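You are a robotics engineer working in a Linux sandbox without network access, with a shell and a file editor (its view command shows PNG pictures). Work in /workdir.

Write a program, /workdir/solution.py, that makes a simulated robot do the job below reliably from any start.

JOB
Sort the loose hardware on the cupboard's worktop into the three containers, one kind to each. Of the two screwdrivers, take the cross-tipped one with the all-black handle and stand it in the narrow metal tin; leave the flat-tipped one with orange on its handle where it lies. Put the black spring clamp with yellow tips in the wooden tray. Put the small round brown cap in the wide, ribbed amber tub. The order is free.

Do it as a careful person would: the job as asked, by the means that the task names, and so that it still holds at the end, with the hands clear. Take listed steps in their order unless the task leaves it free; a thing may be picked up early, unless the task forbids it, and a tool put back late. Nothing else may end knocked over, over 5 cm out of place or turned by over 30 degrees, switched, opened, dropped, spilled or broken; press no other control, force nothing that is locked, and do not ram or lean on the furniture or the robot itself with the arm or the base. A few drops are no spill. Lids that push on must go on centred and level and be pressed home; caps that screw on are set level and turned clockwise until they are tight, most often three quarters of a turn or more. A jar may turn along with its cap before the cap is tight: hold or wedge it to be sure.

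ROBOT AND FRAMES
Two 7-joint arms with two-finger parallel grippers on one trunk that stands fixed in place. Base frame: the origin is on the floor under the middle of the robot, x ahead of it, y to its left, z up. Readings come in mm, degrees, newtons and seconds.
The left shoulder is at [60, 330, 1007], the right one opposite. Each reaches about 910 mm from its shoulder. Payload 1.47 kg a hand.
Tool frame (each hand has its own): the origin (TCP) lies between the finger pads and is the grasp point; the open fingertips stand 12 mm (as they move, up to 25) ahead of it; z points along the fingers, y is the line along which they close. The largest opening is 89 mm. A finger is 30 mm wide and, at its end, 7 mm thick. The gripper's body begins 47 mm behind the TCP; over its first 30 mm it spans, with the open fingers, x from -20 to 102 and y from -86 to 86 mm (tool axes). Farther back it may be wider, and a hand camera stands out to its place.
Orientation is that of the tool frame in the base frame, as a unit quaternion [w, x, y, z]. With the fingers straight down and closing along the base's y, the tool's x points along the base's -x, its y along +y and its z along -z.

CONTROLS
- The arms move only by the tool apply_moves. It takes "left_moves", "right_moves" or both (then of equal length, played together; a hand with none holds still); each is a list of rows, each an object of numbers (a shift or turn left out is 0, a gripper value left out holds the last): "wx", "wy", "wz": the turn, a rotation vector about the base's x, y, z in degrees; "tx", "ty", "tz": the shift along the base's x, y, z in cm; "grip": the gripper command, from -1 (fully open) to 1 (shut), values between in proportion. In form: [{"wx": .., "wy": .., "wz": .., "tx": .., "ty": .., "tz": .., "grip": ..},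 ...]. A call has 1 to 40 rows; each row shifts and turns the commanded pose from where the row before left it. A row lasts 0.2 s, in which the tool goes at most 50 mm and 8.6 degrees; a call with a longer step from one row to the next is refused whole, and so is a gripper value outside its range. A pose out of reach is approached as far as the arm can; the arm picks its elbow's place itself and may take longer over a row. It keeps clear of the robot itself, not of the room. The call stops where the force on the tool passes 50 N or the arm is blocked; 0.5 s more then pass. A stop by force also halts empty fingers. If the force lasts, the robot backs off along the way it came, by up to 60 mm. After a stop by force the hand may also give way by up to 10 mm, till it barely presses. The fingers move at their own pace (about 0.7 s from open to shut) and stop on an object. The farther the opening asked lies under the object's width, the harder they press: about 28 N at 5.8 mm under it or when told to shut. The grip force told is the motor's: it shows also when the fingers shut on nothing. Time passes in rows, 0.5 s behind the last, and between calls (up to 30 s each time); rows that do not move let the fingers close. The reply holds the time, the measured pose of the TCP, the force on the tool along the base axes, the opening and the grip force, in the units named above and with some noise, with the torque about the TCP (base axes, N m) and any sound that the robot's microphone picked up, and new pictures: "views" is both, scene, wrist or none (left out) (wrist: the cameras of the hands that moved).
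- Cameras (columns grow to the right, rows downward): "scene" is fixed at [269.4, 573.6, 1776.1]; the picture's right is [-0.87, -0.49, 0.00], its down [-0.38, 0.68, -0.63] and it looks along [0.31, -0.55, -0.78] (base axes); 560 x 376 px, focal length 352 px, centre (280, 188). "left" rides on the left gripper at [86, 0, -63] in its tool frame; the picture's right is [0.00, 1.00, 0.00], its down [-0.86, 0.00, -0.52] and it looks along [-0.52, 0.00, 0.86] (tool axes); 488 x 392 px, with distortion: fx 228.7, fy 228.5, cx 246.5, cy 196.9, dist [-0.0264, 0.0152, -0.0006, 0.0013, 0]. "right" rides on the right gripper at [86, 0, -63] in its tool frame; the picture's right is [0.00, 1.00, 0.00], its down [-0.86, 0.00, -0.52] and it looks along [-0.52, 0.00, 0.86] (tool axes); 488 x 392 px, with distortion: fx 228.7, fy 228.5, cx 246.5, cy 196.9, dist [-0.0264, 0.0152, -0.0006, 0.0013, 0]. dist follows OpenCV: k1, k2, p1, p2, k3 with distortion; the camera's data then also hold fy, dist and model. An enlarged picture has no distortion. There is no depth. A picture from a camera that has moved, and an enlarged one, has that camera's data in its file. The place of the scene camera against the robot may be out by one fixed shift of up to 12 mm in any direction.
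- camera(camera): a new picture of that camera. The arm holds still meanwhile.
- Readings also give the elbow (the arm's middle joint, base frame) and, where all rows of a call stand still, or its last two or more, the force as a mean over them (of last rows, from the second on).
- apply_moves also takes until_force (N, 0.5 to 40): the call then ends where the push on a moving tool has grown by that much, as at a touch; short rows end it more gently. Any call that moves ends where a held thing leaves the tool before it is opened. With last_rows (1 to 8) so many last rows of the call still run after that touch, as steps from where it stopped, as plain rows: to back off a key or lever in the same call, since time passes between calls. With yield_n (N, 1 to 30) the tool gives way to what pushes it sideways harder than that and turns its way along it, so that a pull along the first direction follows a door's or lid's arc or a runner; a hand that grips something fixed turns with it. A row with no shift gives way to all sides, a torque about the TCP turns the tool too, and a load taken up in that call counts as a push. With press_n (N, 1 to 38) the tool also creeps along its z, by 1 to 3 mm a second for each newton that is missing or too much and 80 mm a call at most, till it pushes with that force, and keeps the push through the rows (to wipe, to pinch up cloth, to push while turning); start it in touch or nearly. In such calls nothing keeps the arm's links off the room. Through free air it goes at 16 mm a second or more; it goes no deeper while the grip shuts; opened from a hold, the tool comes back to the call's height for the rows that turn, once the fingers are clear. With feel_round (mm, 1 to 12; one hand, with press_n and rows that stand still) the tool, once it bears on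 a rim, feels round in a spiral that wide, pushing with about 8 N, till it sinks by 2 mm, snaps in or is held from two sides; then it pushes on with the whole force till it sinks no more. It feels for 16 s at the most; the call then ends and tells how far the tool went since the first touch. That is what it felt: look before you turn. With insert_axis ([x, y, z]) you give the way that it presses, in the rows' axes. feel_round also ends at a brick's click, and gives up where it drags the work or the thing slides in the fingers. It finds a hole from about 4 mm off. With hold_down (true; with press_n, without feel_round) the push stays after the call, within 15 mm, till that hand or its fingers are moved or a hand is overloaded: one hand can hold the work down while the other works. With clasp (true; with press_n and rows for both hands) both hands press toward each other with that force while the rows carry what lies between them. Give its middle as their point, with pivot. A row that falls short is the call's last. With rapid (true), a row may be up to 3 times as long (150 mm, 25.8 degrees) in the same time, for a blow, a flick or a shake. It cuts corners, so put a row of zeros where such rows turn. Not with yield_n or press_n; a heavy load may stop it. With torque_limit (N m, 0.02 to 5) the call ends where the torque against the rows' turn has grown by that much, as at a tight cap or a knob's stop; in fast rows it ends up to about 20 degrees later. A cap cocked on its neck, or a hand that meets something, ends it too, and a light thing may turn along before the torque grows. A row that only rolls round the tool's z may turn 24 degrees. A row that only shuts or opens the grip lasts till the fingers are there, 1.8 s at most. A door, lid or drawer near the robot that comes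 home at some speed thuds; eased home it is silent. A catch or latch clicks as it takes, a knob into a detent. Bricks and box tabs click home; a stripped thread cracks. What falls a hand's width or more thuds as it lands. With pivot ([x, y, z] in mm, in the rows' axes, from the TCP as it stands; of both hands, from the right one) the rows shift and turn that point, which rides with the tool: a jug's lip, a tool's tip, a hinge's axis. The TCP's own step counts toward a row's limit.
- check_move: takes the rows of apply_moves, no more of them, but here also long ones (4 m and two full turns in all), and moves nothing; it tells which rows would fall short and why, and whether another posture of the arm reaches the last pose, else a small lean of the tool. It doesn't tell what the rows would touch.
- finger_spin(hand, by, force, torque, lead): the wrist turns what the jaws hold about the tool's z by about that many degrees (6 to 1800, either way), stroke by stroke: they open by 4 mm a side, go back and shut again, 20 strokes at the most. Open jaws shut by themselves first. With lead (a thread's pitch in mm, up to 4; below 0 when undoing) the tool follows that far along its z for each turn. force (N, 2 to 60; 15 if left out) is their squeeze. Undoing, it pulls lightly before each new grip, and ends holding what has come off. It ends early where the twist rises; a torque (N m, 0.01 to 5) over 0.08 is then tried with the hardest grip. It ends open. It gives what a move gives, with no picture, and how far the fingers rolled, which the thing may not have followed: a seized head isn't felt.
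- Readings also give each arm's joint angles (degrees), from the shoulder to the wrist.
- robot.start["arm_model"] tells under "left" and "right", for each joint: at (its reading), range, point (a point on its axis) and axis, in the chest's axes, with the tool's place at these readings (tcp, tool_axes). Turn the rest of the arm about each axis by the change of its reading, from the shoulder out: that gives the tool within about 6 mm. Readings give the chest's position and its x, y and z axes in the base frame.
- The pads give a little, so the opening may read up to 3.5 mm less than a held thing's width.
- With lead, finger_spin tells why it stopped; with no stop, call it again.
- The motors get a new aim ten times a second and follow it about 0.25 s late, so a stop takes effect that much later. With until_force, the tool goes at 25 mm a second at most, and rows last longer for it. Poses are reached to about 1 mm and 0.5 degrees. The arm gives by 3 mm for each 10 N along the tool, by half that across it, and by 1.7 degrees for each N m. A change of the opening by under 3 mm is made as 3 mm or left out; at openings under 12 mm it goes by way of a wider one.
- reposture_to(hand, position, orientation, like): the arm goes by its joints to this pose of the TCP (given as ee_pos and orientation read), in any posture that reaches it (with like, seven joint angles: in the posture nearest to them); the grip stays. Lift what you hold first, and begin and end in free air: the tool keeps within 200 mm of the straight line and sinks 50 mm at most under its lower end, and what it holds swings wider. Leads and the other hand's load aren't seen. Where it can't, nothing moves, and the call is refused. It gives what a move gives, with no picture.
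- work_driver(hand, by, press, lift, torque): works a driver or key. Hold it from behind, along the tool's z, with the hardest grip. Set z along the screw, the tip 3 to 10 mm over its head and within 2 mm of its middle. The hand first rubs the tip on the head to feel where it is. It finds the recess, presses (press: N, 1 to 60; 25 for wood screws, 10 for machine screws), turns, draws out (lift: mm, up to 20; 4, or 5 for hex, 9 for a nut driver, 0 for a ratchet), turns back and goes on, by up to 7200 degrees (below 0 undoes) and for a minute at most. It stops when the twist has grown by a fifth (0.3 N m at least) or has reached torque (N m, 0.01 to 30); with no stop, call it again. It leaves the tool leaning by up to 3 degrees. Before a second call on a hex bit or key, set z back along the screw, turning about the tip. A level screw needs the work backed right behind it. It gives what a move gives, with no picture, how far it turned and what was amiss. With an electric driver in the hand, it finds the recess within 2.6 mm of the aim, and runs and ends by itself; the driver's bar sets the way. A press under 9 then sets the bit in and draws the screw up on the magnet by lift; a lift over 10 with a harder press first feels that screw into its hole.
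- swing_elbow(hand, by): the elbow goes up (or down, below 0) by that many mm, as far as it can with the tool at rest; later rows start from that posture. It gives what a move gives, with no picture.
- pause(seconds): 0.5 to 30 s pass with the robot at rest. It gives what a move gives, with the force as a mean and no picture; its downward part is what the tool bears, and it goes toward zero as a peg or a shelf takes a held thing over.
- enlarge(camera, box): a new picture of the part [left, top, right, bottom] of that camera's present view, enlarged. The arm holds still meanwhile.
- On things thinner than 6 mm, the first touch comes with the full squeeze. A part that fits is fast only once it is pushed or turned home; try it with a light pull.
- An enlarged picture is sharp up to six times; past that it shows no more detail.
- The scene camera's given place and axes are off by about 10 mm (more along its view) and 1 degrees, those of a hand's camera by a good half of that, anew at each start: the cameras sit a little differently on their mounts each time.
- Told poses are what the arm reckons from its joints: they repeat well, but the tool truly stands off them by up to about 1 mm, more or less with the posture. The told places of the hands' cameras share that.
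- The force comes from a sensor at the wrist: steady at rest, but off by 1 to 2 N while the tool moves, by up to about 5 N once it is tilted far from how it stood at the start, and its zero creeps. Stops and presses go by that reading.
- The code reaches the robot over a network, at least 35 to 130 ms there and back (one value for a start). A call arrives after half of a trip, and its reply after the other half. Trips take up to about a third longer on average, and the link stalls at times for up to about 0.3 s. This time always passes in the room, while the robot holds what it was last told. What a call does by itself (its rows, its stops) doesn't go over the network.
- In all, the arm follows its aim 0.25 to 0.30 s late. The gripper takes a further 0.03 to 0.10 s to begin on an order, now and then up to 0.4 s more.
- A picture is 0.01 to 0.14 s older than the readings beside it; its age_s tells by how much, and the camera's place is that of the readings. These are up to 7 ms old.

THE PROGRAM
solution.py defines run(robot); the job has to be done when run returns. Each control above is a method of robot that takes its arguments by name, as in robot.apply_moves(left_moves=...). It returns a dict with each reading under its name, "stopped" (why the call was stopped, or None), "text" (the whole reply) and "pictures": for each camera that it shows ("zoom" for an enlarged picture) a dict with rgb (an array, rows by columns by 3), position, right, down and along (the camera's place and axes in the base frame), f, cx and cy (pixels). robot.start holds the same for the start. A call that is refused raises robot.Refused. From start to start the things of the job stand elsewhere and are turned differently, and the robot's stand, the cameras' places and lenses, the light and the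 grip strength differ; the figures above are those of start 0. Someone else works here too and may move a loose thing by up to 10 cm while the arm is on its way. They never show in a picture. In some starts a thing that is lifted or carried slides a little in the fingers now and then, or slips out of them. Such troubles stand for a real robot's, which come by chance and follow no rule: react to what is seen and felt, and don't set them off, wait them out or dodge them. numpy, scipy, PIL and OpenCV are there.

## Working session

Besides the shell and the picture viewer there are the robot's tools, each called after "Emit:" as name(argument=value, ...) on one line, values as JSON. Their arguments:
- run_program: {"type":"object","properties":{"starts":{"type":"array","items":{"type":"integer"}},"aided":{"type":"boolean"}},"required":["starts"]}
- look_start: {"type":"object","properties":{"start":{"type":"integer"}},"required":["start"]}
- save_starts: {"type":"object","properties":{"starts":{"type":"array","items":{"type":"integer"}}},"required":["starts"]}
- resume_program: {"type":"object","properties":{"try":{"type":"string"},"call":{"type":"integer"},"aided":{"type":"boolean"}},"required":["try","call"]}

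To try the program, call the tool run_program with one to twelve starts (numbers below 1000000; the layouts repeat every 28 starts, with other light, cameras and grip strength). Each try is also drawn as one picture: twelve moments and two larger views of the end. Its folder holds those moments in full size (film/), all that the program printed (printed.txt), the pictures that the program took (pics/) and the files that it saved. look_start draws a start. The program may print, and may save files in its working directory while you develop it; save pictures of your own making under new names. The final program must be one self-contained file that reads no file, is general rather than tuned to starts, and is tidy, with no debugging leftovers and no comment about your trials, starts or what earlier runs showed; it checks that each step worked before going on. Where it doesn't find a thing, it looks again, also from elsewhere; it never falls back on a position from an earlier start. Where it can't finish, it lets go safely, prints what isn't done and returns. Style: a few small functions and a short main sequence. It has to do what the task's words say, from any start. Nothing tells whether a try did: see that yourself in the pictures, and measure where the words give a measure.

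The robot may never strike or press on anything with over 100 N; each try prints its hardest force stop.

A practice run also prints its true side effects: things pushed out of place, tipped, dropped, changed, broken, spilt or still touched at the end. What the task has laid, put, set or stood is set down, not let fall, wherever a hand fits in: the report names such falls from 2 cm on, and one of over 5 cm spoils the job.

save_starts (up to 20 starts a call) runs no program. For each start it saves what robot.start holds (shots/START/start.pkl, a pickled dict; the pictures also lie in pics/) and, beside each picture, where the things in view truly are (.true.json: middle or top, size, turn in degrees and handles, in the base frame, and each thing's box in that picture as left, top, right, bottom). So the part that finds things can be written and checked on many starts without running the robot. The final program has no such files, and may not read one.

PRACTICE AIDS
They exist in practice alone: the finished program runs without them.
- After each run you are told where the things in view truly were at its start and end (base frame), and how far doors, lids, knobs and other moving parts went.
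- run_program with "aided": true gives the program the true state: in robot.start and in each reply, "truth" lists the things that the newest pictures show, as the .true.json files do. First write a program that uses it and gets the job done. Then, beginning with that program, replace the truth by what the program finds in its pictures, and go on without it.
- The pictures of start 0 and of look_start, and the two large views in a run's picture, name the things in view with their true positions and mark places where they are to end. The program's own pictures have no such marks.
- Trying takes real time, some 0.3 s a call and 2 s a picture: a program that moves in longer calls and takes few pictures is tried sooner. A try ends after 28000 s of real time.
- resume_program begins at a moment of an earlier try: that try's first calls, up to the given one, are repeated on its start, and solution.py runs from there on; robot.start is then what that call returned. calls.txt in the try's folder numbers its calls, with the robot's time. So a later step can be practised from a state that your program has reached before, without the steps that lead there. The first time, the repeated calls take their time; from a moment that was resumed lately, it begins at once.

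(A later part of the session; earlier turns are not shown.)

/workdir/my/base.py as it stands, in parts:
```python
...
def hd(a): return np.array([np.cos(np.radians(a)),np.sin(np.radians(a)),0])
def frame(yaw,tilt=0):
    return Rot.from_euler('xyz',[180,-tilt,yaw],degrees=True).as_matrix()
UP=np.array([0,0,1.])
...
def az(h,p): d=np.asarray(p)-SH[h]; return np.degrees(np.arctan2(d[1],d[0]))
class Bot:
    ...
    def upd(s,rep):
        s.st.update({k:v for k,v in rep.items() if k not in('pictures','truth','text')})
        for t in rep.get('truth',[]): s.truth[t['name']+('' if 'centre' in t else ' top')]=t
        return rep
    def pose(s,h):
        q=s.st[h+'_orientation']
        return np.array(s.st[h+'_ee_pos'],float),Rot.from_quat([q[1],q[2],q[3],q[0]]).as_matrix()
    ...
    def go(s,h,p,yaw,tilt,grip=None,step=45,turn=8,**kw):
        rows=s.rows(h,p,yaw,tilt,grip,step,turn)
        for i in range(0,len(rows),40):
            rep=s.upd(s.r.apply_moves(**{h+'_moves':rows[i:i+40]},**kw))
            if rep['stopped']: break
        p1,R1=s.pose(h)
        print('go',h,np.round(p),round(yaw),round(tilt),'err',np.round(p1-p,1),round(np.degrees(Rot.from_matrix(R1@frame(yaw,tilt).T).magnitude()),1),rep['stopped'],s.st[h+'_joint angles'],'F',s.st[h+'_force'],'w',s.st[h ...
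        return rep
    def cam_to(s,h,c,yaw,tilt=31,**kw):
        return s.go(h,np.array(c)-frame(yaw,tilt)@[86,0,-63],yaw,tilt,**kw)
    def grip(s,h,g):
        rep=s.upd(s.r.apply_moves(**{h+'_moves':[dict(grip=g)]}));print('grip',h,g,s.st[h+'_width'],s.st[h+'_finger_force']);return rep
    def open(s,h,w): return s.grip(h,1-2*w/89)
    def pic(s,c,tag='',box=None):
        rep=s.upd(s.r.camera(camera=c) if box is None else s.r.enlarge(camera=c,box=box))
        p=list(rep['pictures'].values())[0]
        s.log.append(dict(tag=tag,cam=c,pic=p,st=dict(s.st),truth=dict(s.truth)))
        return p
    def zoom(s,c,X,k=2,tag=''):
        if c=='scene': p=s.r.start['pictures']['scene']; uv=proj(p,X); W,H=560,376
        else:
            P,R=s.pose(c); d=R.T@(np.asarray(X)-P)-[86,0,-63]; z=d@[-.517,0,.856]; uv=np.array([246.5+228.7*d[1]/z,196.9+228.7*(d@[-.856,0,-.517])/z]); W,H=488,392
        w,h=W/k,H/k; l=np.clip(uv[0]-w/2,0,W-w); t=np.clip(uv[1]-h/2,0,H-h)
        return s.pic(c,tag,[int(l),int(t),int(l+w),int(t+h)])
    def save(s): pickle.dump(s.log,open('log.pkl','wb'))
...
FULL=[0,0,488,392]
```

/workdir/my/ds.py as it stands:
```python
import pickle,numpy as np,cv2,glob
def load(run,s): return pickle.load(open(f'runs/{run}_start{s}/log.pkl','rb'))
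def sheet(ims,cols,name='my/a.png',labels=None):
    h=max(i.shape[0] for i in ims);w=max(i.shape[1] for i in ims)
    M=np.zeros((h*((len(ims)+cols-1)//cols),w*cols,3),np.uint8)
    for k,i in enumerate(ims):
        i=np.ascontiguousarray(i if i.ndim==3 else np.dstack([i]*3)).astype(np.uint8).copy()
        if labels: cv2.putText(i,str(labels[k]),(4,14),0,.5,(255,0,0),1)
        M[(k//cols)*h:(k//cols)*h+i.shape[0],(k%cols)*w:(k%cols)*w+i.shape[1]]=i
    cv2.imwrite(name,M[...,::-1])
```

View /workdir/my/a.png

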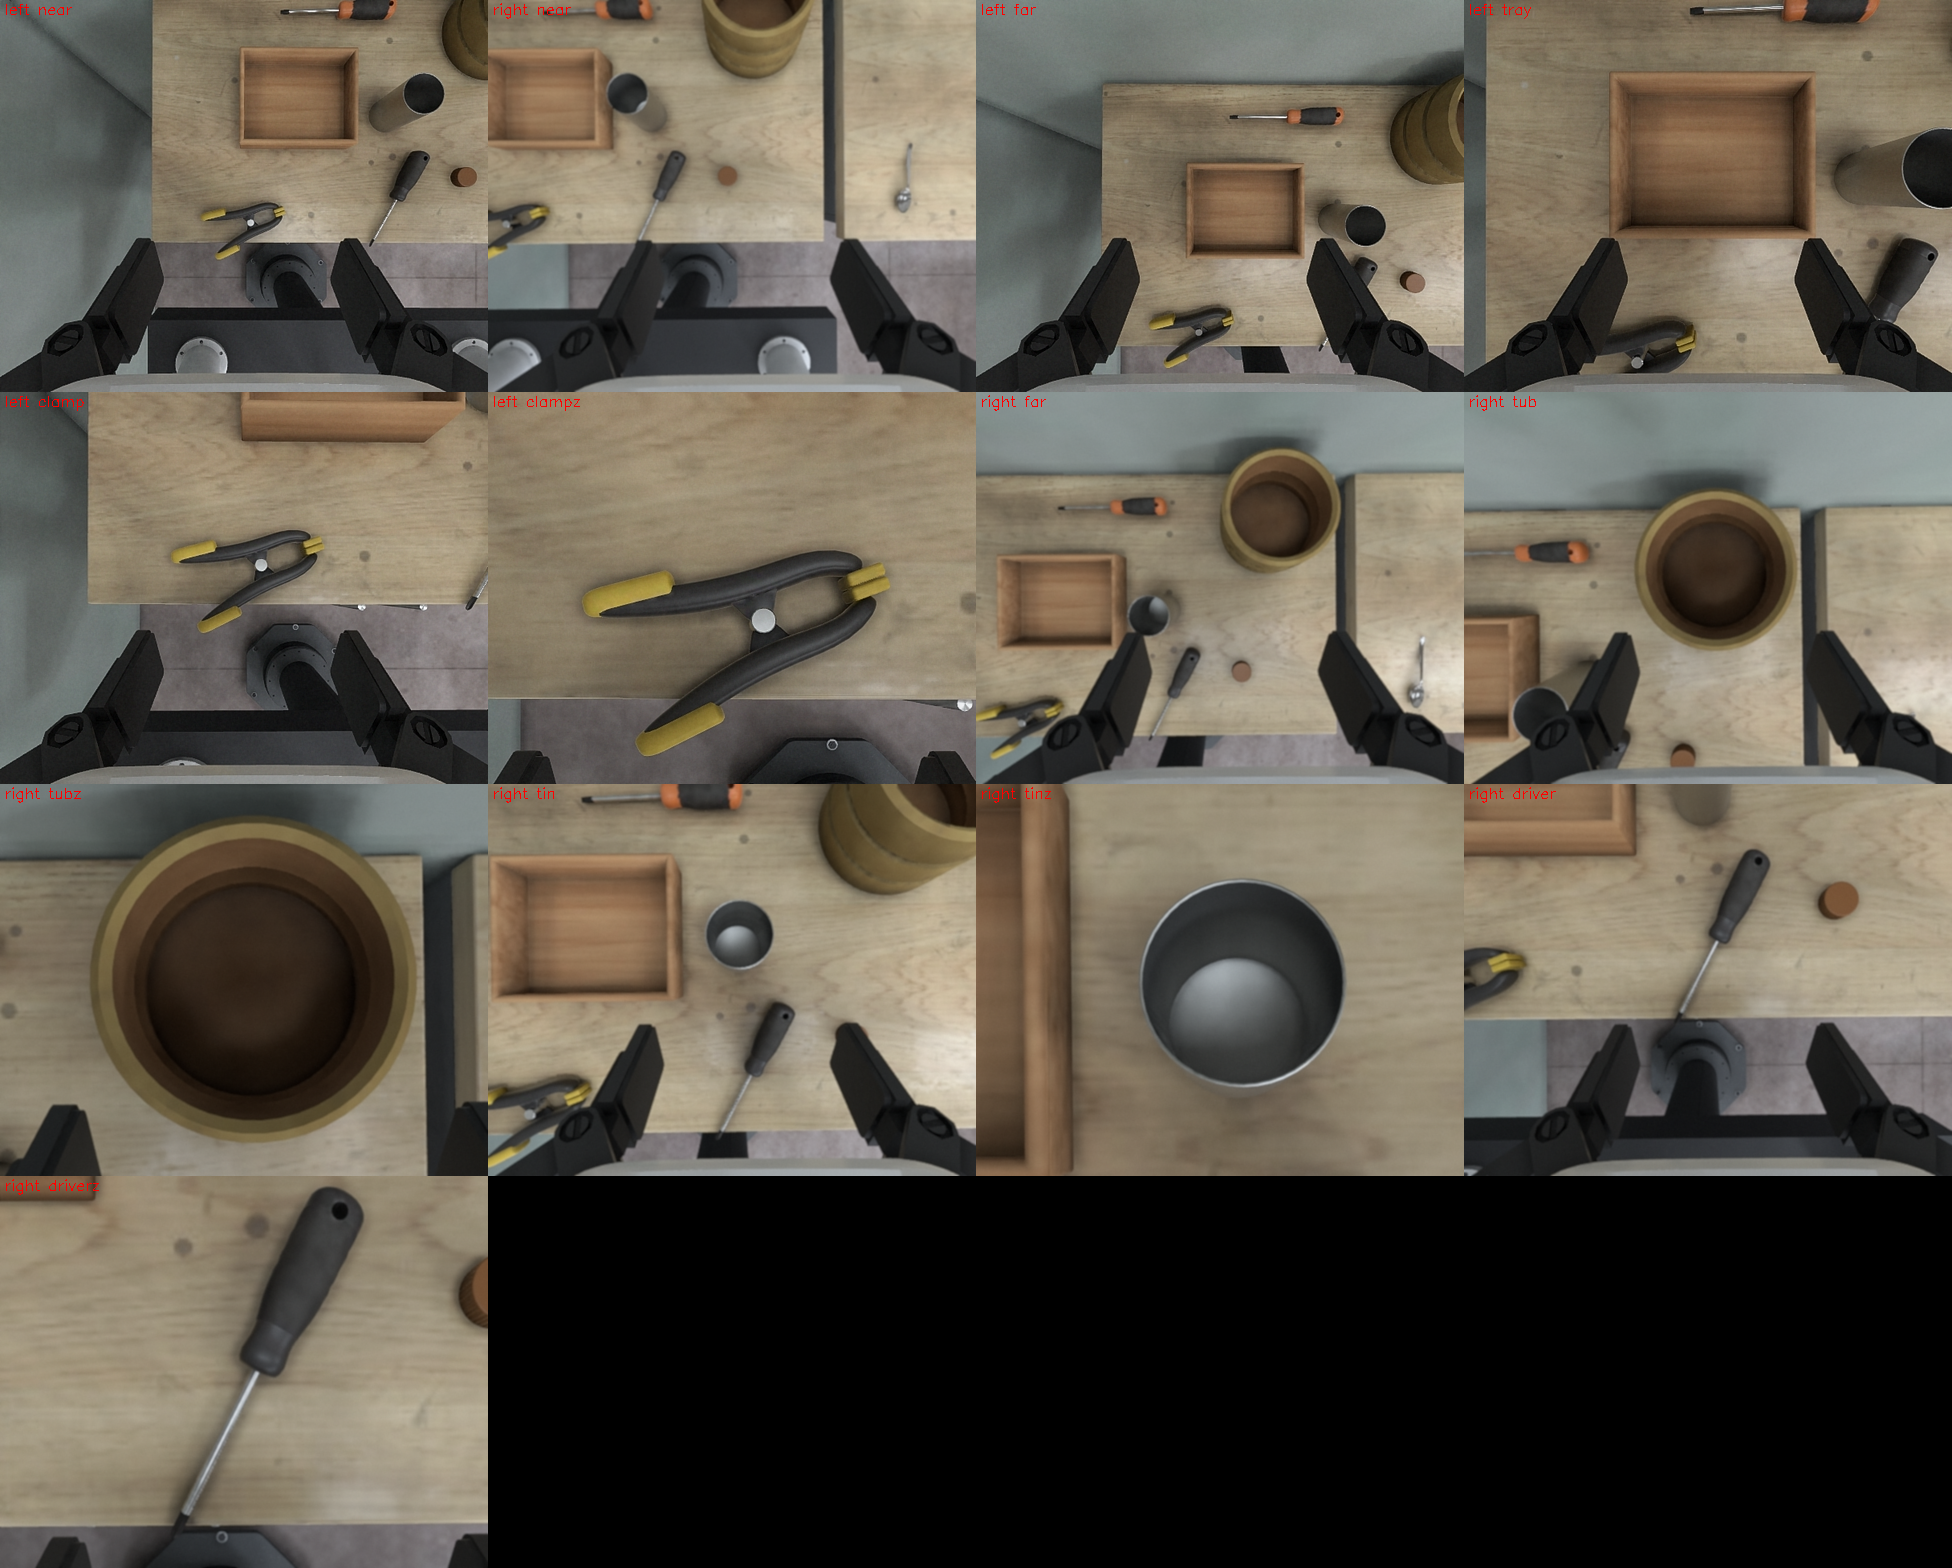

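```bash
cd /workdir; cat > my/cal.py <<'E'
import sys;sys.path.insert(0,'my')
from ds import *
from scipy.spatial.transform import Rotation as Rot
from scipy.optimize import least_squares
from scipy import ndimage as ndi
import itertools,time
class View:
    def __init__(s,pic,fix=np.zeros(8)):
        s.pic=pic; s.rgb=pic['rgb']; A=np.c_[pic['right'],pic['down'],pic['along']]
        s.pos=pic['position']+A@fix[:3]; s.A=A@Rot.from_rotvec(fix[3:6],degrees=True).as_matrix()
        s.f=pic['f']*(1+fix[7]/100); s.c=np.array([pic['cx'],pic['cy']])
    def pix(s,X):
        d=(X-s.pos)@s.A; return s.c+s.f*d[...,:2]/np.maximum(d[...,2:],1)
    def hit(s,uv,z):
        d=np.concatenate([(uv-s.c)/s.f,np.ones(uv.shape[:-1]+(1,))],-1)@s.A.T
        return s.pos+d*((z-s.pos[2])/d[...,2])[...,None]
    def ortho(s,im,z,x0,x1,y0,y1,step,border=0):
        x,y=np.meshgrid(np.arange(x0,x1,step),np.arange(y0,y1,step),indexing='ij')
        uv=(s.pix(np.dstack([x,y,np.full(x.shape,z)]))-OFF).astype('f4')
        return cv2.remap(im,uv[...,0],uv[...,1],cv2.INTER_LINEAR,borderValue=border)
OFF=0.5
def chroma(rgb):
    l=np.log(cv2.GaussianBlur(rgb.astype('f4'),(0,0),.8)+4)
    return np.dstack([l.mean(2),l[...,0]-l[...,1],l[...,1]-l[...,2]])
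def wood(rgb):
    c=chroma(rgb); m=(c[...,2]>.12)&(c[...,0]>np.percentile(c[...,0],60))
    ref=np.median(c[m],0); d=c-ref
    return (abs(d[...,1])<.07)&(abs(d[...,2])<.15)&(d[...,0]>-.6),d
def calibrate(pics,free=range(7),verbose=False):
    fix=np.zeros(8); step=1.5; box=(330,1000,-480,480)
    for it,search in enumerate((14,4)):
        V=[View(p,fix) for p in pics]; O=[];M=[]
        for v in V:
            m,d=wood(v.rgb)
            o=v.ortho(np.log(v.rgb.astype('f4').mean(2)+4),850+fix[6],*box,step)
            mm=v.ortho(m.astype('f4'),850+fix[6],*box,step)>.9
            O.append(cv2.GaussianBlur(o,(0,0),1.)-cv2.GaussianBlur(o,(0,0),4)); M.append(ndi.minimum_filter(mm,41))
        pairs=[]
        r=14
        for a,b in itertools.combinations(range(len(V)),2):
            both=M[a]&M[b]; A=[];B=[]
            for i in range(r+search,both.shape[0]-r-search,12):
                for j in range(r+search,both.shape[1]-r-search,12):
                    if not both[i,j]: continue
                    n=cv2.matchTemplate(O[b][i-r-search:i+r+search+1,j-r-search:j+r+search+1],O[a][i-r:i+r+1,j-r:j+r+1],cv2.TM_CCOEFF_NORMED)
                    p,q=np.unravel_index(n.argmax(),n.shape)
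                    if n[p,q]<.65 or min(p,q)==0 or max(p,q)==2*search: continue
                    dp=(n[p+1,q]-n[p-1,q])/2/(2*n[p,q]-n[p+1,q]-n[p-1,q]); dq=(n[p,q+1]-n[p,q-1])/2/(2*n[p,q]-n[p,q+1]-n[p,q-1])
                    X=np.array([box[0]+i*step,box[2]+j*step,850+fix[6]]); A.append(X); B.append(X+[(p+dp-search)*step,(q+dq-search)*step,0])
            if A: pairs.append((a,b,V[a].pix(np.array(A)),V[b].pix(np.array(B))))
        def res(x):
            f=fix.copy(); f[list(free)]=x; W=[View(p,f) for p in pics]
            return np.concatenate([(W[a].hit(u,850+f[6])-W[b].hit(w,850+f[6]))[:,:2].ravel() for a,b,u,w in pairs]+[f/[5,5,5,.5,.5,.5,20,2]])
        s=least_squares(res,fix[list(free)],loss='soft_l1',f_scale=.5); s=least_squares(res,s.x,loss='cauchy',f_scale=.7); fix[list(free)]=s.x
    return fix,sum(len(p[2]) for p in pairs),np.median(abs(s.fun))
if __name__=='__main__':
    out={}
    np.set_printoptions(precision=2,suppress=True,linewidth=150)
    for s in range(12):
        L=load('005',s)
        for h in('left','right'):
            pics=[e['pic'] for e in L if e['cam']==h and e['tag'] in('near','far','cal','tray','clamp','tub','tin','cap','driver')]
            t=time.time(); f,n,m=calibrate(pics,range(8)); f2,n2,m2=calibrate(pics[:4],range(6)); out[s,h]=f
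            print(s,h[0],f,n,round(m,2),'|',f2[:6],n2,round(m2,2))
    pickle.dump(out,open('my/cal.pkl','wb'))
E
time python3 my/cal.py
```

```text
0 l [ 4.74  1.79 10.   -0.36 -0.15 -0.79  1.99  0.38] 787 0.32 | [ 4.41  0.3  13.05 -0.55 -0.07 -0.91] 422 0.22
0 r [ 2.57  4.43 -2.34  0.13  0.54  0.09  0.56  0.08] 2129 0.3 | [ 2.73  3.21 -1.35 -0.03  0.48  0.17] 592 0.19
1 l [ 1.97  1.44  2.52  0.3   0.41 -0.76  1.03 -0.07] 1446 0.22 | [ 1.23  0.49  3.42  0.2   0.53 -0.76] 824 0.2
1 r [ 5.46 -2.84 -3.05  0.06 -0.05  0.12 -1.78 -0.12] 2529 0.25 | [ 5.34 -2.41 -4.92  0.08 -0.02  0.19] 865 0.2
2 l [-0.17  3.85 -9.78  0.49  0.14 -0.02  2.24  0.06] 1436 0.36 | [-0.66  3.16 -8.6   0.4   0.22 -0.06] 701 0.31
2 r [-5.72  3.18 -7.66  0.21  0.11  0.4  -1.09  0.03] 3336 0.18 | [-5.68  3.33 -8.26  0.21  0.11  0.46] 1144 0.19
3 l [-0.49  6.55 -2.23  0.09  0.9  -0.17  0.53  0.1 ] 971 0.2 | [-1.01  6.02 -1.09  0.04  0.97 -0.13] 567 0.2
3 r [ 0.35 -1.42  3.72  0.04 -0.36  0.56 -0.54 -0.12] 3344 0.18 | [-0.09 -1.38  2.86  0.04 -0.3   0.58] 1268 0.14
4 l [-1.42 -1.45  2.25  0.19  0.01 -0.26  1.14 -0.08] 1753 0.18 | [-1.75 -1.91  2.62  0.14  0.07 -0.28] 983 0.14
4 r [ 3.5  -4.5  -2.36  0.21 -0.52 -0.09 -0.96  0.2 ] 2078 0.33 | [ 2.81 -4.96 -2.48  0.13 -0.42 -0.07] 702 0.26
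5 l [ 1.99  3.63 -0.72 -0.37  0.22  0.17 -0.23  0.11] 1051 0.21 | [ 1.71  2.98 -0.03 -0.45  0.27  0.17] 549 0.16
5 r [-1.97  6.91 -1.56 -0.74  0.21  0.01 -0.45 -0.1 ] 1954 0.21 | [-2.49  7.03 -2.57 -0.73  0.29  0.01] 633 0.21
6 l [ 3.67 -0.31  9.82  0.3  -0.19 -0.34 -1.83  0.28] 1569 0.23 | [ 3.59  0.43  9.18  0.36 -0.21 -0.35] 830 0.29
6 r [ -0.26  -1.86 -11.3    0.05  -0.19  -0.58  -0.52   0.17] 3689 0.23 | [ -0.79  -1.95 -10.78   0.04  -0.12  -0.59] 1244 0.2
7 l [-2.15  0.74 -4.99 -0.88 -0.27  0.34 -1.23 -0.32] 1611 0.21 | [-2.3   1.16 -7.33 -0.83 -0.26  0.36] 923 0.24
7 r [-1.69 -2.36 -5.25 -0.34  0.11  0.06 -1.14  0.09] 1779 0.3 | [-2.25 -2.44 -6.32 -0.37  0.2   0.08] 683 0.3
8 l [-4.25 -2.98  1.83  0.39  0.21 -0.02 -0.92 -0.12] 743 0.18 | [-4.13 -2.62  0.44  0.42  0.19 -0.06] 479 0.19
8 r [-4.53 -1.28 -1.57  0.42 -0.32 -0.44 -2.22 -0.1 ] 3299 0.19 | [-4.55 -0.67 -3.72  0.47 -0.29 -0.41] 1132 0.22
9 l [-2.99 -2.73  5.65  0.16 -0.13  0.66 -0.86  0.03] 851 0.19 | [-2.99 -2.47  5.01  0.19 -0.14  0.67] 635 0.21
9 r [ 0.24  1.42  5.04 -0.27 -0.4   0.21 -1.49  0.09] 3823 0.19 | [-0.12  1.79  4.56 -0.22 -0.32  0.12] 1487 0.18
10 l [ 4.23  0.41 -5.69  0.13  0.64 -0.19  0.77  0.22] 1186 0.15 | [ 3.98 -0.45 -3.94  0.04  0.69 -0.15] 747 0.14
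10 r [ 1.1   0.68 -4.91  0.53  0.14 -0.27 -0.96 -0.31] 2219 0.21 | [ 0.83  1.62 -7.63  0.61  0.19 -0.18] 755 0.11
11 l [-2.31  1.25 -2.41  0.56 -0.04  0.07 -0.66 -0.02] 991 0.26 | [-1.95  1.61 -3.61  0.59 -0.11  0.08] 625 0.29
11 r [ 1.39  2.62 -2.31 -0.17 -0.21  0.51 -0.75 -0.07] 3648 0.22 | [ 1.28  2.6  -3.63 -0.2  -0.19  0.51] 1431 0.22
real	1m9.143s
user	1m17.927s
sys	0m2.953s
```

```bash
cd /workdir; cat > my/t2.py <<'E'
import sys;sys.path.insert(0,'my')
from cal import *
C=pickle.load(open('my/cal.pkl','rb'))
def crop(s,tag,name,z,half,sc=2):
    L=load('005',s); e=[e for e in L if e['tag']==tag][0]; t=L[-1]['truth'][name]; c=t.get('centre',t.get('top')); a=np.radians(t['yaw'] if name[0] in 'c' or 'clamp' in name else 90)
    f=C[s,e['cam']]; v=View(e['pic'],f)
    u,w=np.meshgrid(np.arange(-half[0],half[0],1/sc),np.arange(-half[1],half[1],1/sc))
    X=np.dstack([c[0]+u*np.cos(a)+w*np.sin(a),c[1]+u*np.sin(a)-w*np.cos(a),np.full(u.shape,z+f[6])]); uv=(v.pix(X)-.5).astype('f4')
    im=cv2.remap(v.rgb,uv[...,0],uv[...,1],cv2.INTER_CUBIC)
    return im
def grid(im,half,sc):
    im=im.copy()
    for g in range(-200,200,20):
        if abs(g)<half[0]: im[:,(g+half[0])*sc]=(255,0,0) if g==0 else im[:,(g+half[0])*sc]*.7+np.array([0,70,70])
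        if abs(g)<half[1]: im[(g+half[1])*sc]=(255,0,0) if g==0 else im[(g+half[1])*sc]*.7+np.array([0,70,70])
    return im
out=[]
for tag,name,z in(('clampz','spring clamp',866),('driverz','cross screwdriver',865),('tubz','wax tub top',965),('tinz','swab tin top',950),('tray','wooden tray top',900),('cap','lid',866)):
    half=(110,100)
    ims=[crop(s,tag,name,z,half,3) for s in range(12)]
    m=np.median(ims,0).astype(np.uint8); out.append(grid(np.clip(m*1.3,0,255).astype('u1'),half,3))
    if tag in('tubz','tinz'):
        P=cv2.warpPolar(m,(300,360),(330,300),300,cv2.WARP_POLAR_LINEAR).mean(0)
        print(tag,[(r,P[r*3].round().astype(int).tolist()) for r in (range(70,96,2) if tag=='tubz' else range(27,36))])
sheet(out,3)
E
python3 my/t2.py
```

```text
tubz [(70, [70, 48, 31]), (72, [71, 50, 32]), (74, [72, 50, 32]), (76, [103, 84, 53]), (78, [123, 101, 63]), (80, [123, 101, 63]), (82, [123, 102, 64]), (84, [124, 104, 65]), (86, [123, 102, 64]), (88, [131, 115, 87]), (90, [138, 124, 103]), (92, [136, 123, 103]), (94, [136, 123, 103])]
tinz [(27, [45, 45, 43]), (28, [44, 44, 42]), (29, [44, 43, 41]), (30, [43, 43, 41]), (31, [88, 85, 79]), (32, [127, 117, 101]), (33, [136, 121, 99]), (34, [138, 122, 99]), (35, [140, 124, 100])]
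```

View /workdir/my/a.png

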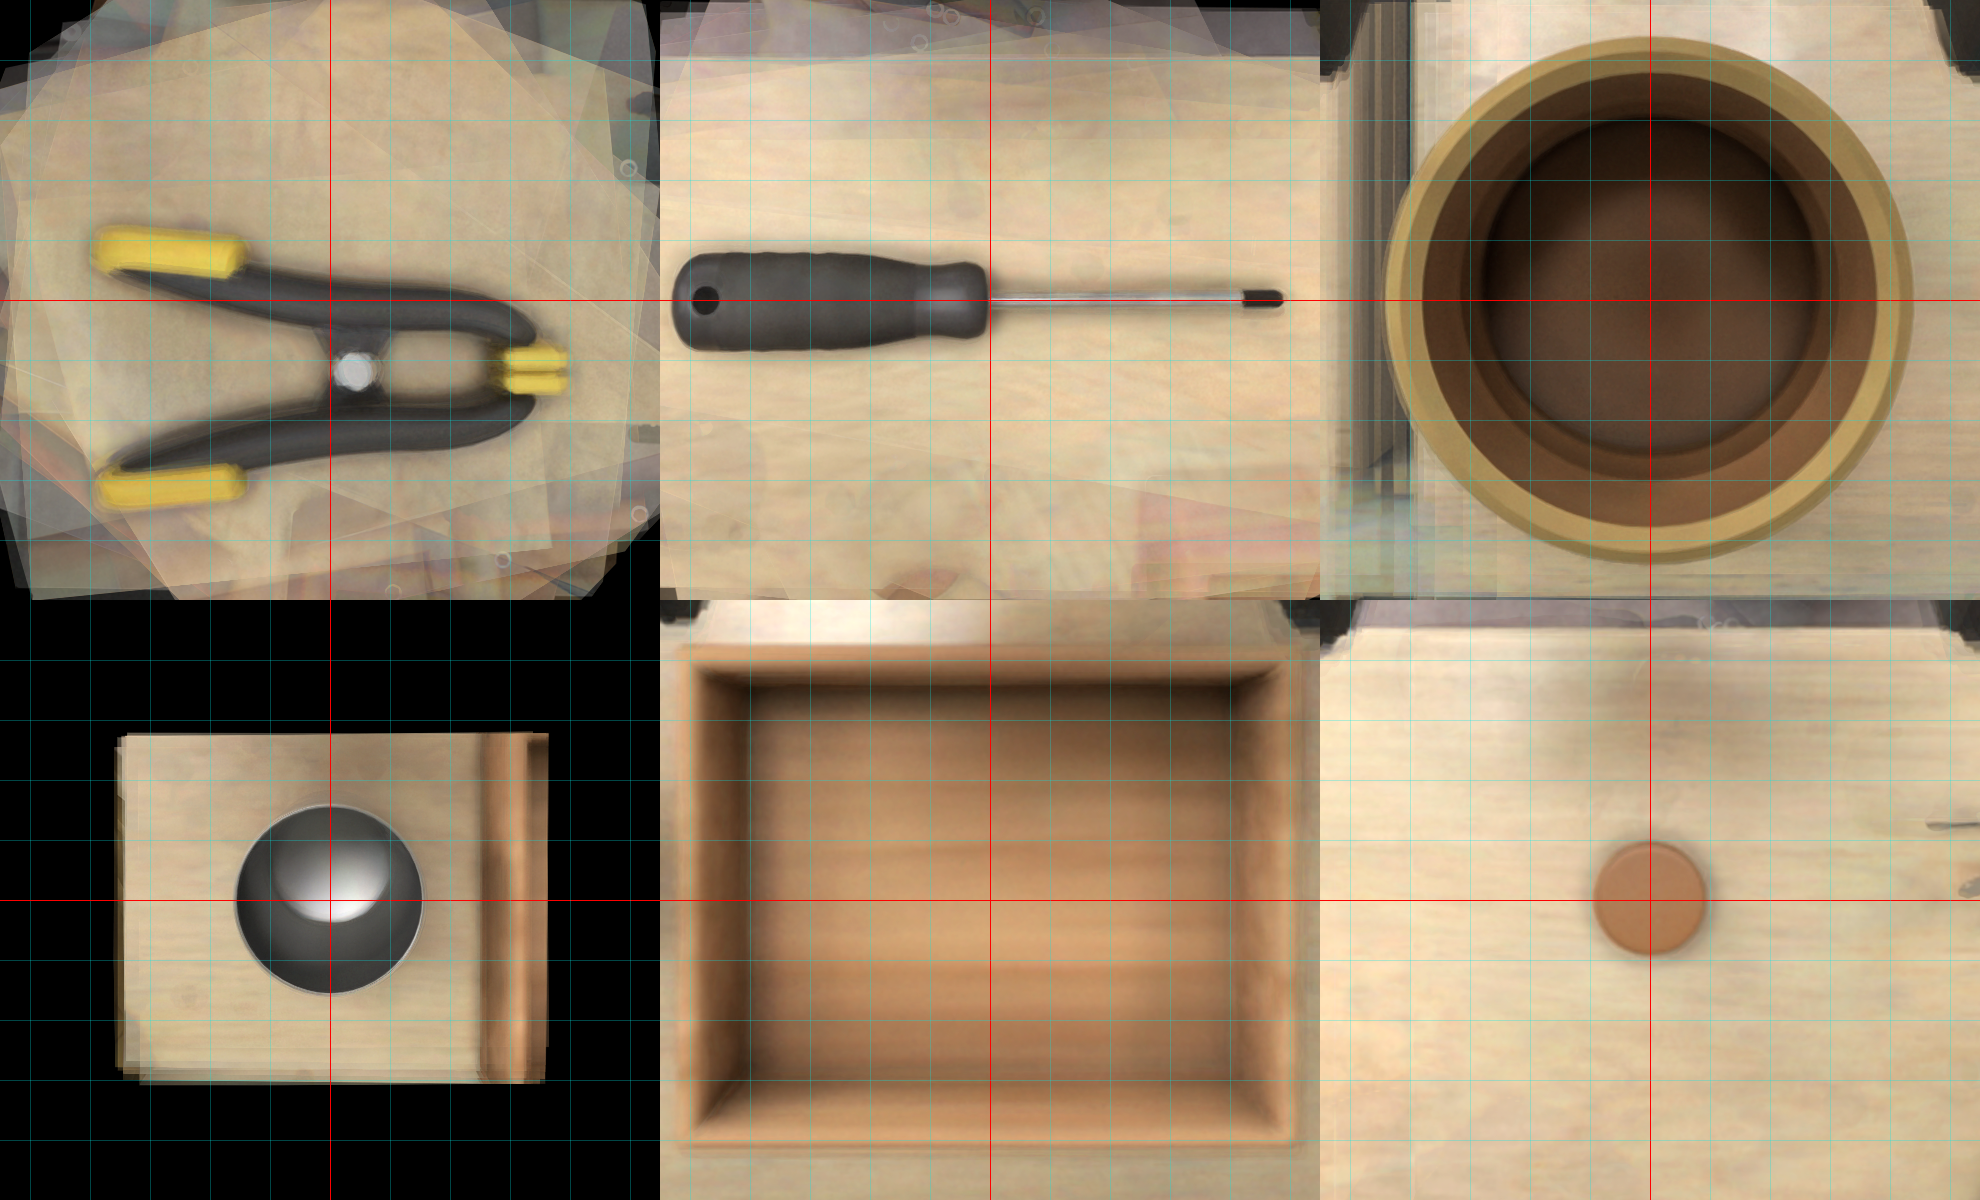

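```bash
cd /workdir; sed -i "s/        print('go',/        log('go',/; s/;print('grip'/;log('grip'/" my/base.py; cat >> my/base.py <<'E'
def log(*a): print(*a,file=open('trace.txt','a'))
def ext(w): return 25-55+np.sqrt(55**2-((w-18)/2)**2)
def low(w,t): return ext(w)*np.cos(np.radians(t))+14*abs(np.sin(np.radians(t)))
E
cat my/base.py > solution.py; cat >> solution.py <<'E'
def run(robot):
    b=Bot(robot)
    for h,sg in(('left',1),('right',-1)):
        b.cam_to(h,[470,sg*220,1290],0); b.pic(h,'near',FULL)
    b.cam_to('left',[350,380,1300],0)
    b.cam_to('right',[670,-170,1290],0); b.pic('right','far',FULL)
    T=lambda n:np.array(b.truth[n].get('centre',b.truth[n].get('top')),float)
    h='right'; tin=T('swab tin top'); c=T('cross screwdriver'); a=b.truth['cross screwdriver']['yaw']
    tipdown = c[0]<480
    if tipdown: g=c-50*hd(a); yaw=a+180; end=c+98*hd(a); w=33
    else: g=c+18*hd(a); yaw=a; end=c-106*hd(a); w=6
    R=frame(yaw,-15); z=853+low(w,15); P=g-R[:,2]*(z-865.5)/np.cos(np.radians(15))
    b.go(h,P+100*UP,yaw,-15,grip=-.3); b.pic(h,'hover',FULL)
    b.go(h,P+25*UP,yaw,-15); b.go(h,P,yaw,-15,until_force=8); b.grip(h,1); b.pic(h,'held',FULL)
    p,R=b.pose(h); e=R.T@(end-p)
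    b.go(h,P+60*UP,yaw,-15); b.pic(h,'lift',FULL); log(b.truth['cross screwdriver'])
    y2=az(h,tin); R2=frame(y2,75); Q=tin-R2@e
    b.go(h,Q+125*UP-90*hd(y2),y2,20); b.go(h,Q+125*UP,y2,75); b.pic(h,'over',FULL); b.zoom('scene',tin+[0,0,130],3,'over'); log(b.truth['cross screwdriver'])
    b.go(h,Q+20*UP,y2,75,until_force=5); b.go(h,Q-10*UP,y2,75,until_force=3,step=3); b.pic(h,'in',FULL); b.zoom('scene',tin+[0,0,130],3,'in'); log(b.truth['cross screwdriver'])
    b.open(h,w+8); b.zoom('scene',tin+[0,0,130],3,'open'); log(b.truth['cross screwdriver'])
    b.open(h,80); p,R=b.pose(h); b.zoom('scene',tin+[0,0,130],3,'open2'); log(b.truth['cross screwdriver'])
    b.go(h,p-90*hd(y2),y2,75,step=10); b.upd(robot.pause(seconds=10)); b.zoom('scene',tin+[0,0,130],3,'out'); log(b.truth['cross screwdriver'],b.truth.get('swab tin'))
    b.go(h,p-90*hd(y2)+150*UP,y2,31)
    # cap
    c=T('lid'); tub=T('wax tub top'); t=17; yaw=az(h,c)
    R=frame(yaw,t); z=852+low(38,t); P=np.r_[c[:2],858]-R[:,2]*(z-858)/np.cos(np.radians(t))+4*hd(yaw)
    b.go(h,P+100*UP,yaw,t,grip=-.4); b.pic(h,'hover',FULL)
    b.go(h,P+25*UP,yaw,t); b.go(h,P,yaw,t,until_force=8); b.grip(h,1); b.pic(h,'held',FULL)
    b.go(h,P+160*UP,yaw,t); b.pic(h,'lift',FULL); log(b.truth['lid'])
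    yaw=az(h,tub); R=frame(yaw,t); Q=np.r_[tub[:2]+(R[:,2]*50)[:2],P[2]+12]
    b.go(h,Q+150*UP,yaw,t); b.pic(h,'over',FULL); b.go(h,Q+90*UP,yaw,t); b.go(h,Q-8*UP,yaw,t,until_force=4,step=4); b.pic(h,'in',FULL); b.zoom('scene',tub+[0,0,130],3,'in'); log(b.truth['lid'])
    b.open(h,45); p,R=b.pose(h); b.go(h,p+150*UP,yaw,t,until_force=6);  b.pic(h,'out',FULL); log(b.truth['lid'])
    b.save()
E
```

```text
(no output)
```

Emit:
run_program(starts=[4,9], aided=true)

```text
start 4: the program ran to its end; ended at 77 s after 48 calls; force stops 0; side effects: none; picture: runs/006_start4/film.png
truly, at the start (base frame, mm): cross screwdriver middle [460.0, -107.0, 865.0], turned 90.0 degrees; swab tin top [590.0, -127.0, 853.0], turned 90.0 degrees; spring clamp middle [461.0, 138.0, 863.0], turned 78.0 degrees; wooden tray top [610.0, 53.0, 858.0], turned 88.0 degrees; lid middle [470.0, -277.0, 858.0], turned 90.0 degrees; wooden tray middle [610.0, 53.0, 875.0], turned 90.0 degrees; swab tin middle [590.0, -127.0, 900.0], turned 90.0 degrees
truly, at the end (base frame, mm): cross screwdriver middle [567.0, -137.0, 951.0], turned 33.0 degrees; swab tin top [590.0, -127.0, 853.0], turned 90.0 degrees; spring clamp middle [461.0, 138.0, 863.0], turned 78.0 degrees; wooden tray top [610.0, 53.0, 858.0], turned 88.0 degrees; lid middle [804.0, -279.0, 870.0], turned 82.0 degrees; wax tub top [786.0, -281.0, 862.0], turned 67.0 degrees; amber glue tub middle [786.0, -281.0, 907.0], turned 67.0 degrees; flat screwdriver middle [790.0, -27.0, 865.0], turned 90.0 degrees; swab tin middle [590.0, -127.0, 900.0], turned 90.0 degrees; wooden tray middle [610.0, 53.0, 875.0], turned 90.0 degrees
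truly, parts that move: right glue cupboard door turns from 0 (shut) to 108 (open) degrees: 0 at the start, 0 to 0 on the way, 0 at the end

start 9: the program ran to its end; ended at 79 s after 48 calls; force stops 0; side effects: none; picture: runs/006_start9/film.png
truly, at the start (base frame, mm): cross screwdriver middle [510.0, 79.0, 865.0], turned 90.0 degrees; swab tin top [640.0, 59.0, 853.0], turned 90.0 degrees; spring clamp middle [479.0, 318.0, 863.0], turned 126.0 degrees; wooden tray top [660.0, 239.0, 858.0], turned 88.0 degrees; lid middle [520.0, -91.0, 858.0], turned 90.0 degrees; wax tub top [821.0, -219.0, 862.0], turned -12.0 degrees; swab tin middle [640.0, 59.0, 900.0], turned 90.0 degrees
truly, at the end (base frame, mm): cross screwdriver middle [636.0, 55.0, 955.0], turned -146.0 degrees; swab tin top [640.0, 59.0, 853.0], turned 90.0 degrees; spring clamp middle [479.0, 318.0, 863.0], turned 126.0 degrees; wooden tray top [660.0, 239.0, 858.0], turned 88.0 degrees; lid middle [837.0, -217.0, 870.0], turned 71.0 degrees; wax tub top [821.0, -219.0, 862.0], turned -12.0 degrees; amber glue tub middle [821.0, -219.0, 907.0], turned -12.0 degrees; swab tin middle [640.0, 59.0, 900.0], turned 90.0 degrees; flat screwdriver middle [840.0, 159.0, 865.0], turned 90.0 degrees
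truly, parts that move: right glue cupboard door turns from 0 (shut) to 108 (open) degrees: 0 at the start, 0 to 0 on the way, 0 at the end
```

```bash
cd /workdir; for s in 4 9; do tail -n +5 runs/006_start$s/trace.txt | sed "s/'size': \[[^]]*\], //; s/'name': //; s/, 'handles.*//; s/^go right //"; done; python3 -c "
import sys;sys.path.insert(0,'my')
from ds import *
ims=[];lab=[]
for s in (4,9):
  L=load('006',s); L=[L[i] for i in (4,6,7,9,12,14,18)]
  ims+=[cv2.resize(e['pic']['rgb'],None,fx=.75,fy=.75,interpolation=cv2.INTER_AREA) for e in L]; lab+=[e['tag'] for e in L]
sheet(ims,4,labels=lab)
"
```

```text
[ 460. -161.  980.] 270 -15 err [-0.9 -1.  -0.8] 0.3 None [8.1, -10.8, 7.6, 128.3, 18.6, 59.3, 96.7] F [-0.3, -0.1, -0.1] w 58.0 []
[ 460. -161.  905.] 270 -15 err [-0.4  0.7 -1. ] 0.2 None [8.8, -4.9, 8.4, 135.2, 20.8, 47.0, 93.1] F [-0.2, 0.0, -0.1] w 58.0 []
[ 460. -161.  880.] 270 -15 err [0.6 0.3 0.2] 0.2 None [8.9, -2.3, 8.6, 136.6, 21.8, 42.9, 91.8] F [-0.2, -0.1, 0.2] w 58.0 []
grip right 1 33.1 27.9
[ 460. -161.  940.] 270 -15 err [0.4 0.2 0.4] 0.1 None [8.3, -7.9, 8.1, 131.9, 19.5, 53.2, 95.0] F [-0.2, 0.2, -1.0] w 33.1 []
{'cross screwdriver', 'centre': [460.0, -107.0, 926.0], 'yaw': 90.0, 'tilt': 1, 'foot_top_z': [910.0, 942.0]
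[ 493. -164. 1130.] 21 20 err [0.6 1.  0.1] 0.4 None [17.4, -18.2, 3.0, 115.2, 1.5, 62.8, -0.8] F [0.1, 0.0, -0.9] w 33.1 []
[ 577. -132. 1130.] 21 75 err [-0.6 -0.8  0.6] 0.3 None [22.3, -11.2, -0.7, 145.3, 2.1, -29.1, -1.9] F [-0.7, 0.0, -1.7] w 33.1 []
{'cross screwdriver', 'centre': [589.0, -127.0, 1077.0], 'yaw': 162.0, 'tilt': 90, 'foot_top_z': [975.0, 1179.0]
[ 577. -132. 1025.] 21 75 err [ 0.   0.3 -1.2] 0.3 None [21.9, 5.7, -1.1, 149.5, -0.5, -50.0, 0.1] F [-0.4, 0.3, -1.5] w 33.1 []
[ 577. -132.  995.] 21 75 err [ 0.1  0.2 14.4] 0.5 stopped in row 8 (right hand): the force on the tool changed by as much as was asked; the commanded pose now lies on the row's line, as far along as the tool got [21.6, 8.6, -1.0, 149.5, -0.8, -53.1, 0.8] F [-0.7, 0.2, 0.3] w 33.1 []
{'cross screwdriver', 'centre': [590.0, -126.0, 956.0], 'yaw': 140.0, 'tilt': 90, 'foot_top_z': [854.0, 1058.0]
grip right 0.0786516853932584 40.8 0.0
{'cross screwdriver', 'centre': [571.0, -135.0, 952.0], 'yaw': 35.0, 'tilt': 101, 'foot_top_z': [848.0, 1056.0]
grip right -0.797752808988764 80.0 0.0
{'cross screwdriver', 'centre': [572.0, -135.0, 952.0], 'yaw': 35.0, 'tilt': 100, 'foot_top_z': [848.0, 1056.0]
[ 493. -163. 1010.] 21 75 err [ 0.6 -0.6 -0.1] 0.2 None [21.5, -4.7, -0.8, 167.0, -0.4, -57.4, -0.1] F [-0.9, -0.3, -0.2] w 80.0 []
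{'cross screwdriver', 'centre': [567.0, -137.0, 951.0], 'yaw': 33.0, 'tilt': 103, 'foot_top_z': [847.0, 1055.0]
[ 493. -163. 1160.] 21 31 err [-0.8 -0.4  0.4] 0.3 None [21.0, -25.2, 0.0, 121.5, -0.1, 52.9, 0.0] F [-0.1, -0.2, -0.1] w 80.0 []
[ 468. -277.  979.] 7 17 err [1.  0.6 0.5] 0.3 None [13.0, -23.7, -5.3, 143.5, -2.9, 43.0, 2.2] F [-0.1, 0.4, -0.2] w 62.0 []
[ 468. -277.  904.] 7 17 err [ 0.  -0.1  0.3] 0.3 None [12.5, -16.5, -5.2, 150.9, -3.6, 28.5, 2.7] F [0.3, 0.0, -0.6] w 62.0 []
[ 468. -277.  879.] 7 17 err [-0.2  0.1 -0.3] 0.3 None [12.4, -13.0, -5.3, 152.8, -3.5, 23.1, 2.7] F [-0.1, 0.2, -0.2] w 62.0 []
grip right 1 37.2 28.0
[ 468. -277. 1039.] 7 17 err [ 0.3 -0.1 -0.6] 0.4 None [12.3, -26.2, -4.4, 135.5, -2.4, 53.8, 2.0] F [-0.2, 0.0, -0.3] w 37.2 []
{'lid', 'centre': [471.0, -276.0, 1018.0], 'yaw': 90.0, 'tilt': 1, 'foot_top_z': [1010.0, 1027.0]}
[ 801. -280. 1041.] 4 17 err [-0.2  0.3  0.2] 0.2 None [5.7, 51.8, -5.6, 33.2, 4.7, 78.1, -1.1] F [0.1, 0.1, -0.5] w 37.2 []
[ 801. -280.  981.] 4 17 err [-0.2 -0.3 -0.2] 0.2 None [6.8, 45.8, -5.7, 53.7, 4.6, 63.5, -1.8] F [0.2, -0.5, -0.7] w 37.2 []
[ 801. -280.  883.] 4 17 err [ 0.8 -0.1  7.5] 0.3 stopped in row 25 (right hand): the force on the tool changed by as much as was asked; the commanded pose now lies on the row's line, as far along as the tool got [6.9, 47.8, -5.0, 65.2, 4.9, 50.1, -2.8] F [0.3, 0.2, 0.5] w 37.2 []
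{'lid', 'centre': [804.0, -279.0, 870.0], 'yaw': 83.0, 'tilt': 1, 'foot_top_z': [862.0, 879.0]}
grip right -0.011235955056179803 45.2 0.0
[ 801. -280. 1040.] 4 17 err [-0.6  0.7 -0.7] 0.3 None [5.4, 52.0, -4.8, 33.1, 4.2, 78.0, -1.5] F [0.1, 0.2, -0.1] w 45.2 []
{'lid', 'centre': [804.0, -279.0, 870.0], 'yaw': 82.0, 'tilt': 0, 'foot_top_z': [862.0, 878.0]}
[510. 101. 980.] 90 -15 err [ 0.3 -0.5 -0.4] 0.3 None [38.4, 47.9, 21.5, 45.5, -24.6, 100.7, -36.9] F [-0.2, 0.8, 0.8] w 58.0 []
[510. 101. 905.] 90 -15 err [0.5 0.3 0.5] 0.4 None [36.0, 47.1, 21.5, 59.4, -24.8, 88.7, -33.7] F [-0.2, 1.2, 1.3] w 58.0 []
[510. 101. 880.] 90 -15 err [-0.2 -0.1 -0.6] 0.4 None [35.0, 47.2, 21.6, 63.7, -25.0, 84.2, -33.2] F [-0.2, 1.2, 0.7] w 58.0 []
grip right 1 6.0 27.4
[510. 101. 940.] 90 -15 err [ 0.5 -0.4 -1.6] 0.3 None [36.8, 46.6, 21.3, 54.7, -24.2, 93.5, -35.2] F [0.0, 1.0, -0.9] w 6.0 []
{'cross screwdriver', 'centre': [510.0, 78.0, 925.0], 'yaw': 90.0, 'tilt': 0, 'foot_top_z': [909.0, 941.0]
[5.540e+02 1.000e+00 1.106e+03] 34 20 err [-0.   0.1  0.6] 0.1 None [16.9, 7.4, 18.4, 92.2, -3.2, 60.9, 2.1] F [-0.1, -1.3, -0.7] w 6.0 []
[ 629.   51. 1106.] 34 75 err [-0.1  0.4  0. ] 0.2 None [52.8, 15.8, -23.6, 118.7, -10.8, -29.2, 14.7] F [-1.4, -3.9, 1.7] w 6.0 []
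{'cross screwdriver', 'centre': [640.0, 59.0, 1084.0], 'yaw': 30.0, 'tilt': 90, 'foot_top_z': [982.0, 1187.0]
[ 629.   51. 1001.] 34 75 err [-0.8 -0.8  0.3] 0.2 None [51.0, 28.8, -21.9, 121.2, -6.8, -44.0, 14.5] F [-1.4, -3.8, 2.1] w 6.0 []
[629.  51. 971.] 34 75 err [0.6 0.4 6.8] 0.3 stopped in row 11 (right hand): the force on the tool changed by as much as was asked; the commanded pose now lies on the row's line, as far along as the tool got [50.5, 32.4, -21.3, 120.4, -5.8, -46.7, 14.2] F [-1.4, -3.6, 3.1] w 6.0 []
{'cross screwdriver', 'centre': [641.0, 59.0, 956.0], 'yaw': 60.0, 'tilt': 90, 'foot_top_z': [854.0, 1058.0]
grip right 0.6853932584269663 14.0 0.1
{'cross screwdriver', 'centre': [635.0, 54.0, 955.0], 'yaw': -147.0, 'tilt': 94, 'foot_top_z': [852.0, 1058.0]
grip right -0.797752808988764 80.0 0.0
{'cross screwdriver', 'centre': [635.0, 54.0, 955.0], 'yaw': -147.0, 'tilt': 94, 'foot_top_z': [852.0, 1058.0]
[555.   1. 978.] 34 75 err [-0.6  0.1  0.5] 0.2 None [53.4, 20.9, -22.2, 140.5, -3.9, -55.2, 9.4] F [-1.4, -3.7, 2.8] w 80.0 []
{'cross screwdriver', 'centre': [636.0, 55.0, 955.0], 'yaw': -146.0, 'tilt': 93, 'foot_top_z': [853.0, 1058.0]
[5.550e+02 1.000e+00 1.128e+03] 34 31 err [-0.3 -0.4  0.6] 0.4 None [55.4, -0.4, -21.7, 103.1, 0.3, 46.0, -0.4] F [-0.6, -2.5, 0.7] w 80.0 []
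[518. -92. 979.] 27 17 err [-0.3 -0.3 -0.7] 0.5 None [50.7, -3.1, -22.8, 123.7, -2.3, 42.4, 1.9] F [-0.3, -0.8, 0.5] w 62.1 []
[518. -92. 904.] 27 17 err [0.8 0.2 0.6] 0.3 None [49.6, 3.6, -22.2, 129.9, 2.3, 29.9, -1.9] F [-0.2, -0.7, 0.6] w 62.1 []
[518. -92. 879.] 27 17 err [-0.3  0.2 -0.8] 0.1 None [49.0, 6.4, -21.4, 131.6, 5.1, 25.5, -3.6] F [-0.2, -1.0, 0.7] w 62.1 []
grip right 1 37.5 27.5
[ 518.  -92. 1039.] 27 17 err [-0.5 -1.   0.5] 0.1 None [48.2, -6.1, -19.9, 116.7, -2.8, 52.1, 2.1] F [-0.1, -1.4, 0.2] w 37.5 []
{'lid', 'centre': [520.0, -91.0, 1019.0], 'yaw': 90.0, 'tilt': 0, 'foot_top_z': [1011.0, 1027.0]}
[ 835. -217. 1041.] 8 17 err [-42.7  15.7   0.4] 2.7 None [14.7, 58.4, -24.0, 22.3, 22.3, 84.0, -5.3] F [-0.2, -0.9, 1.1] w 37.5 []
[ 835. -217.  981.] 8 17 err [-39.1  13.7  51. ] 2.3 None [13.9, 60.5, -24.0, 19.9, 22.6, 84.2, -4.7] F [-0.3, -0.6, 0.7] w 37.5 []
[ 835. -217.  883.] 8 17 err [-1.8 -0.5  7.3] 0.3 stopped in row 39 (right hand): the force on the tool changed by as much as was asked; the commanded pose now lies on the row's line, as far along as the tool got [14.9, 66.0, -21.6, 34.4, 21.8, 65.0, -6.3] F [-0.3, -0.7, 0.8] w 37.5 []
{'lid', 'centre': [837.0, -217.0, 870.0], 'yaw': 71.0, 'tilt': 0, 'foot_top_z': [862.0, 878.0]}
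grip right -0.011235955056179803 44.4 0.0
[ 834. -217. 1040.] 8 17 err [  -2.2   -1.2 -113.1] 0.3 None [12.4, 68.3, -20.5, 23.3, 20.4, 72.8, -4.4] F [0.0, -0.5, 0.8] w 44.4 []
{'lid', 'centre': [837.0, -217.0, 870.0], 'yaw': 71.0, 'tilt': 0, 'foot_top_z': [862.0, 878.0]}
```

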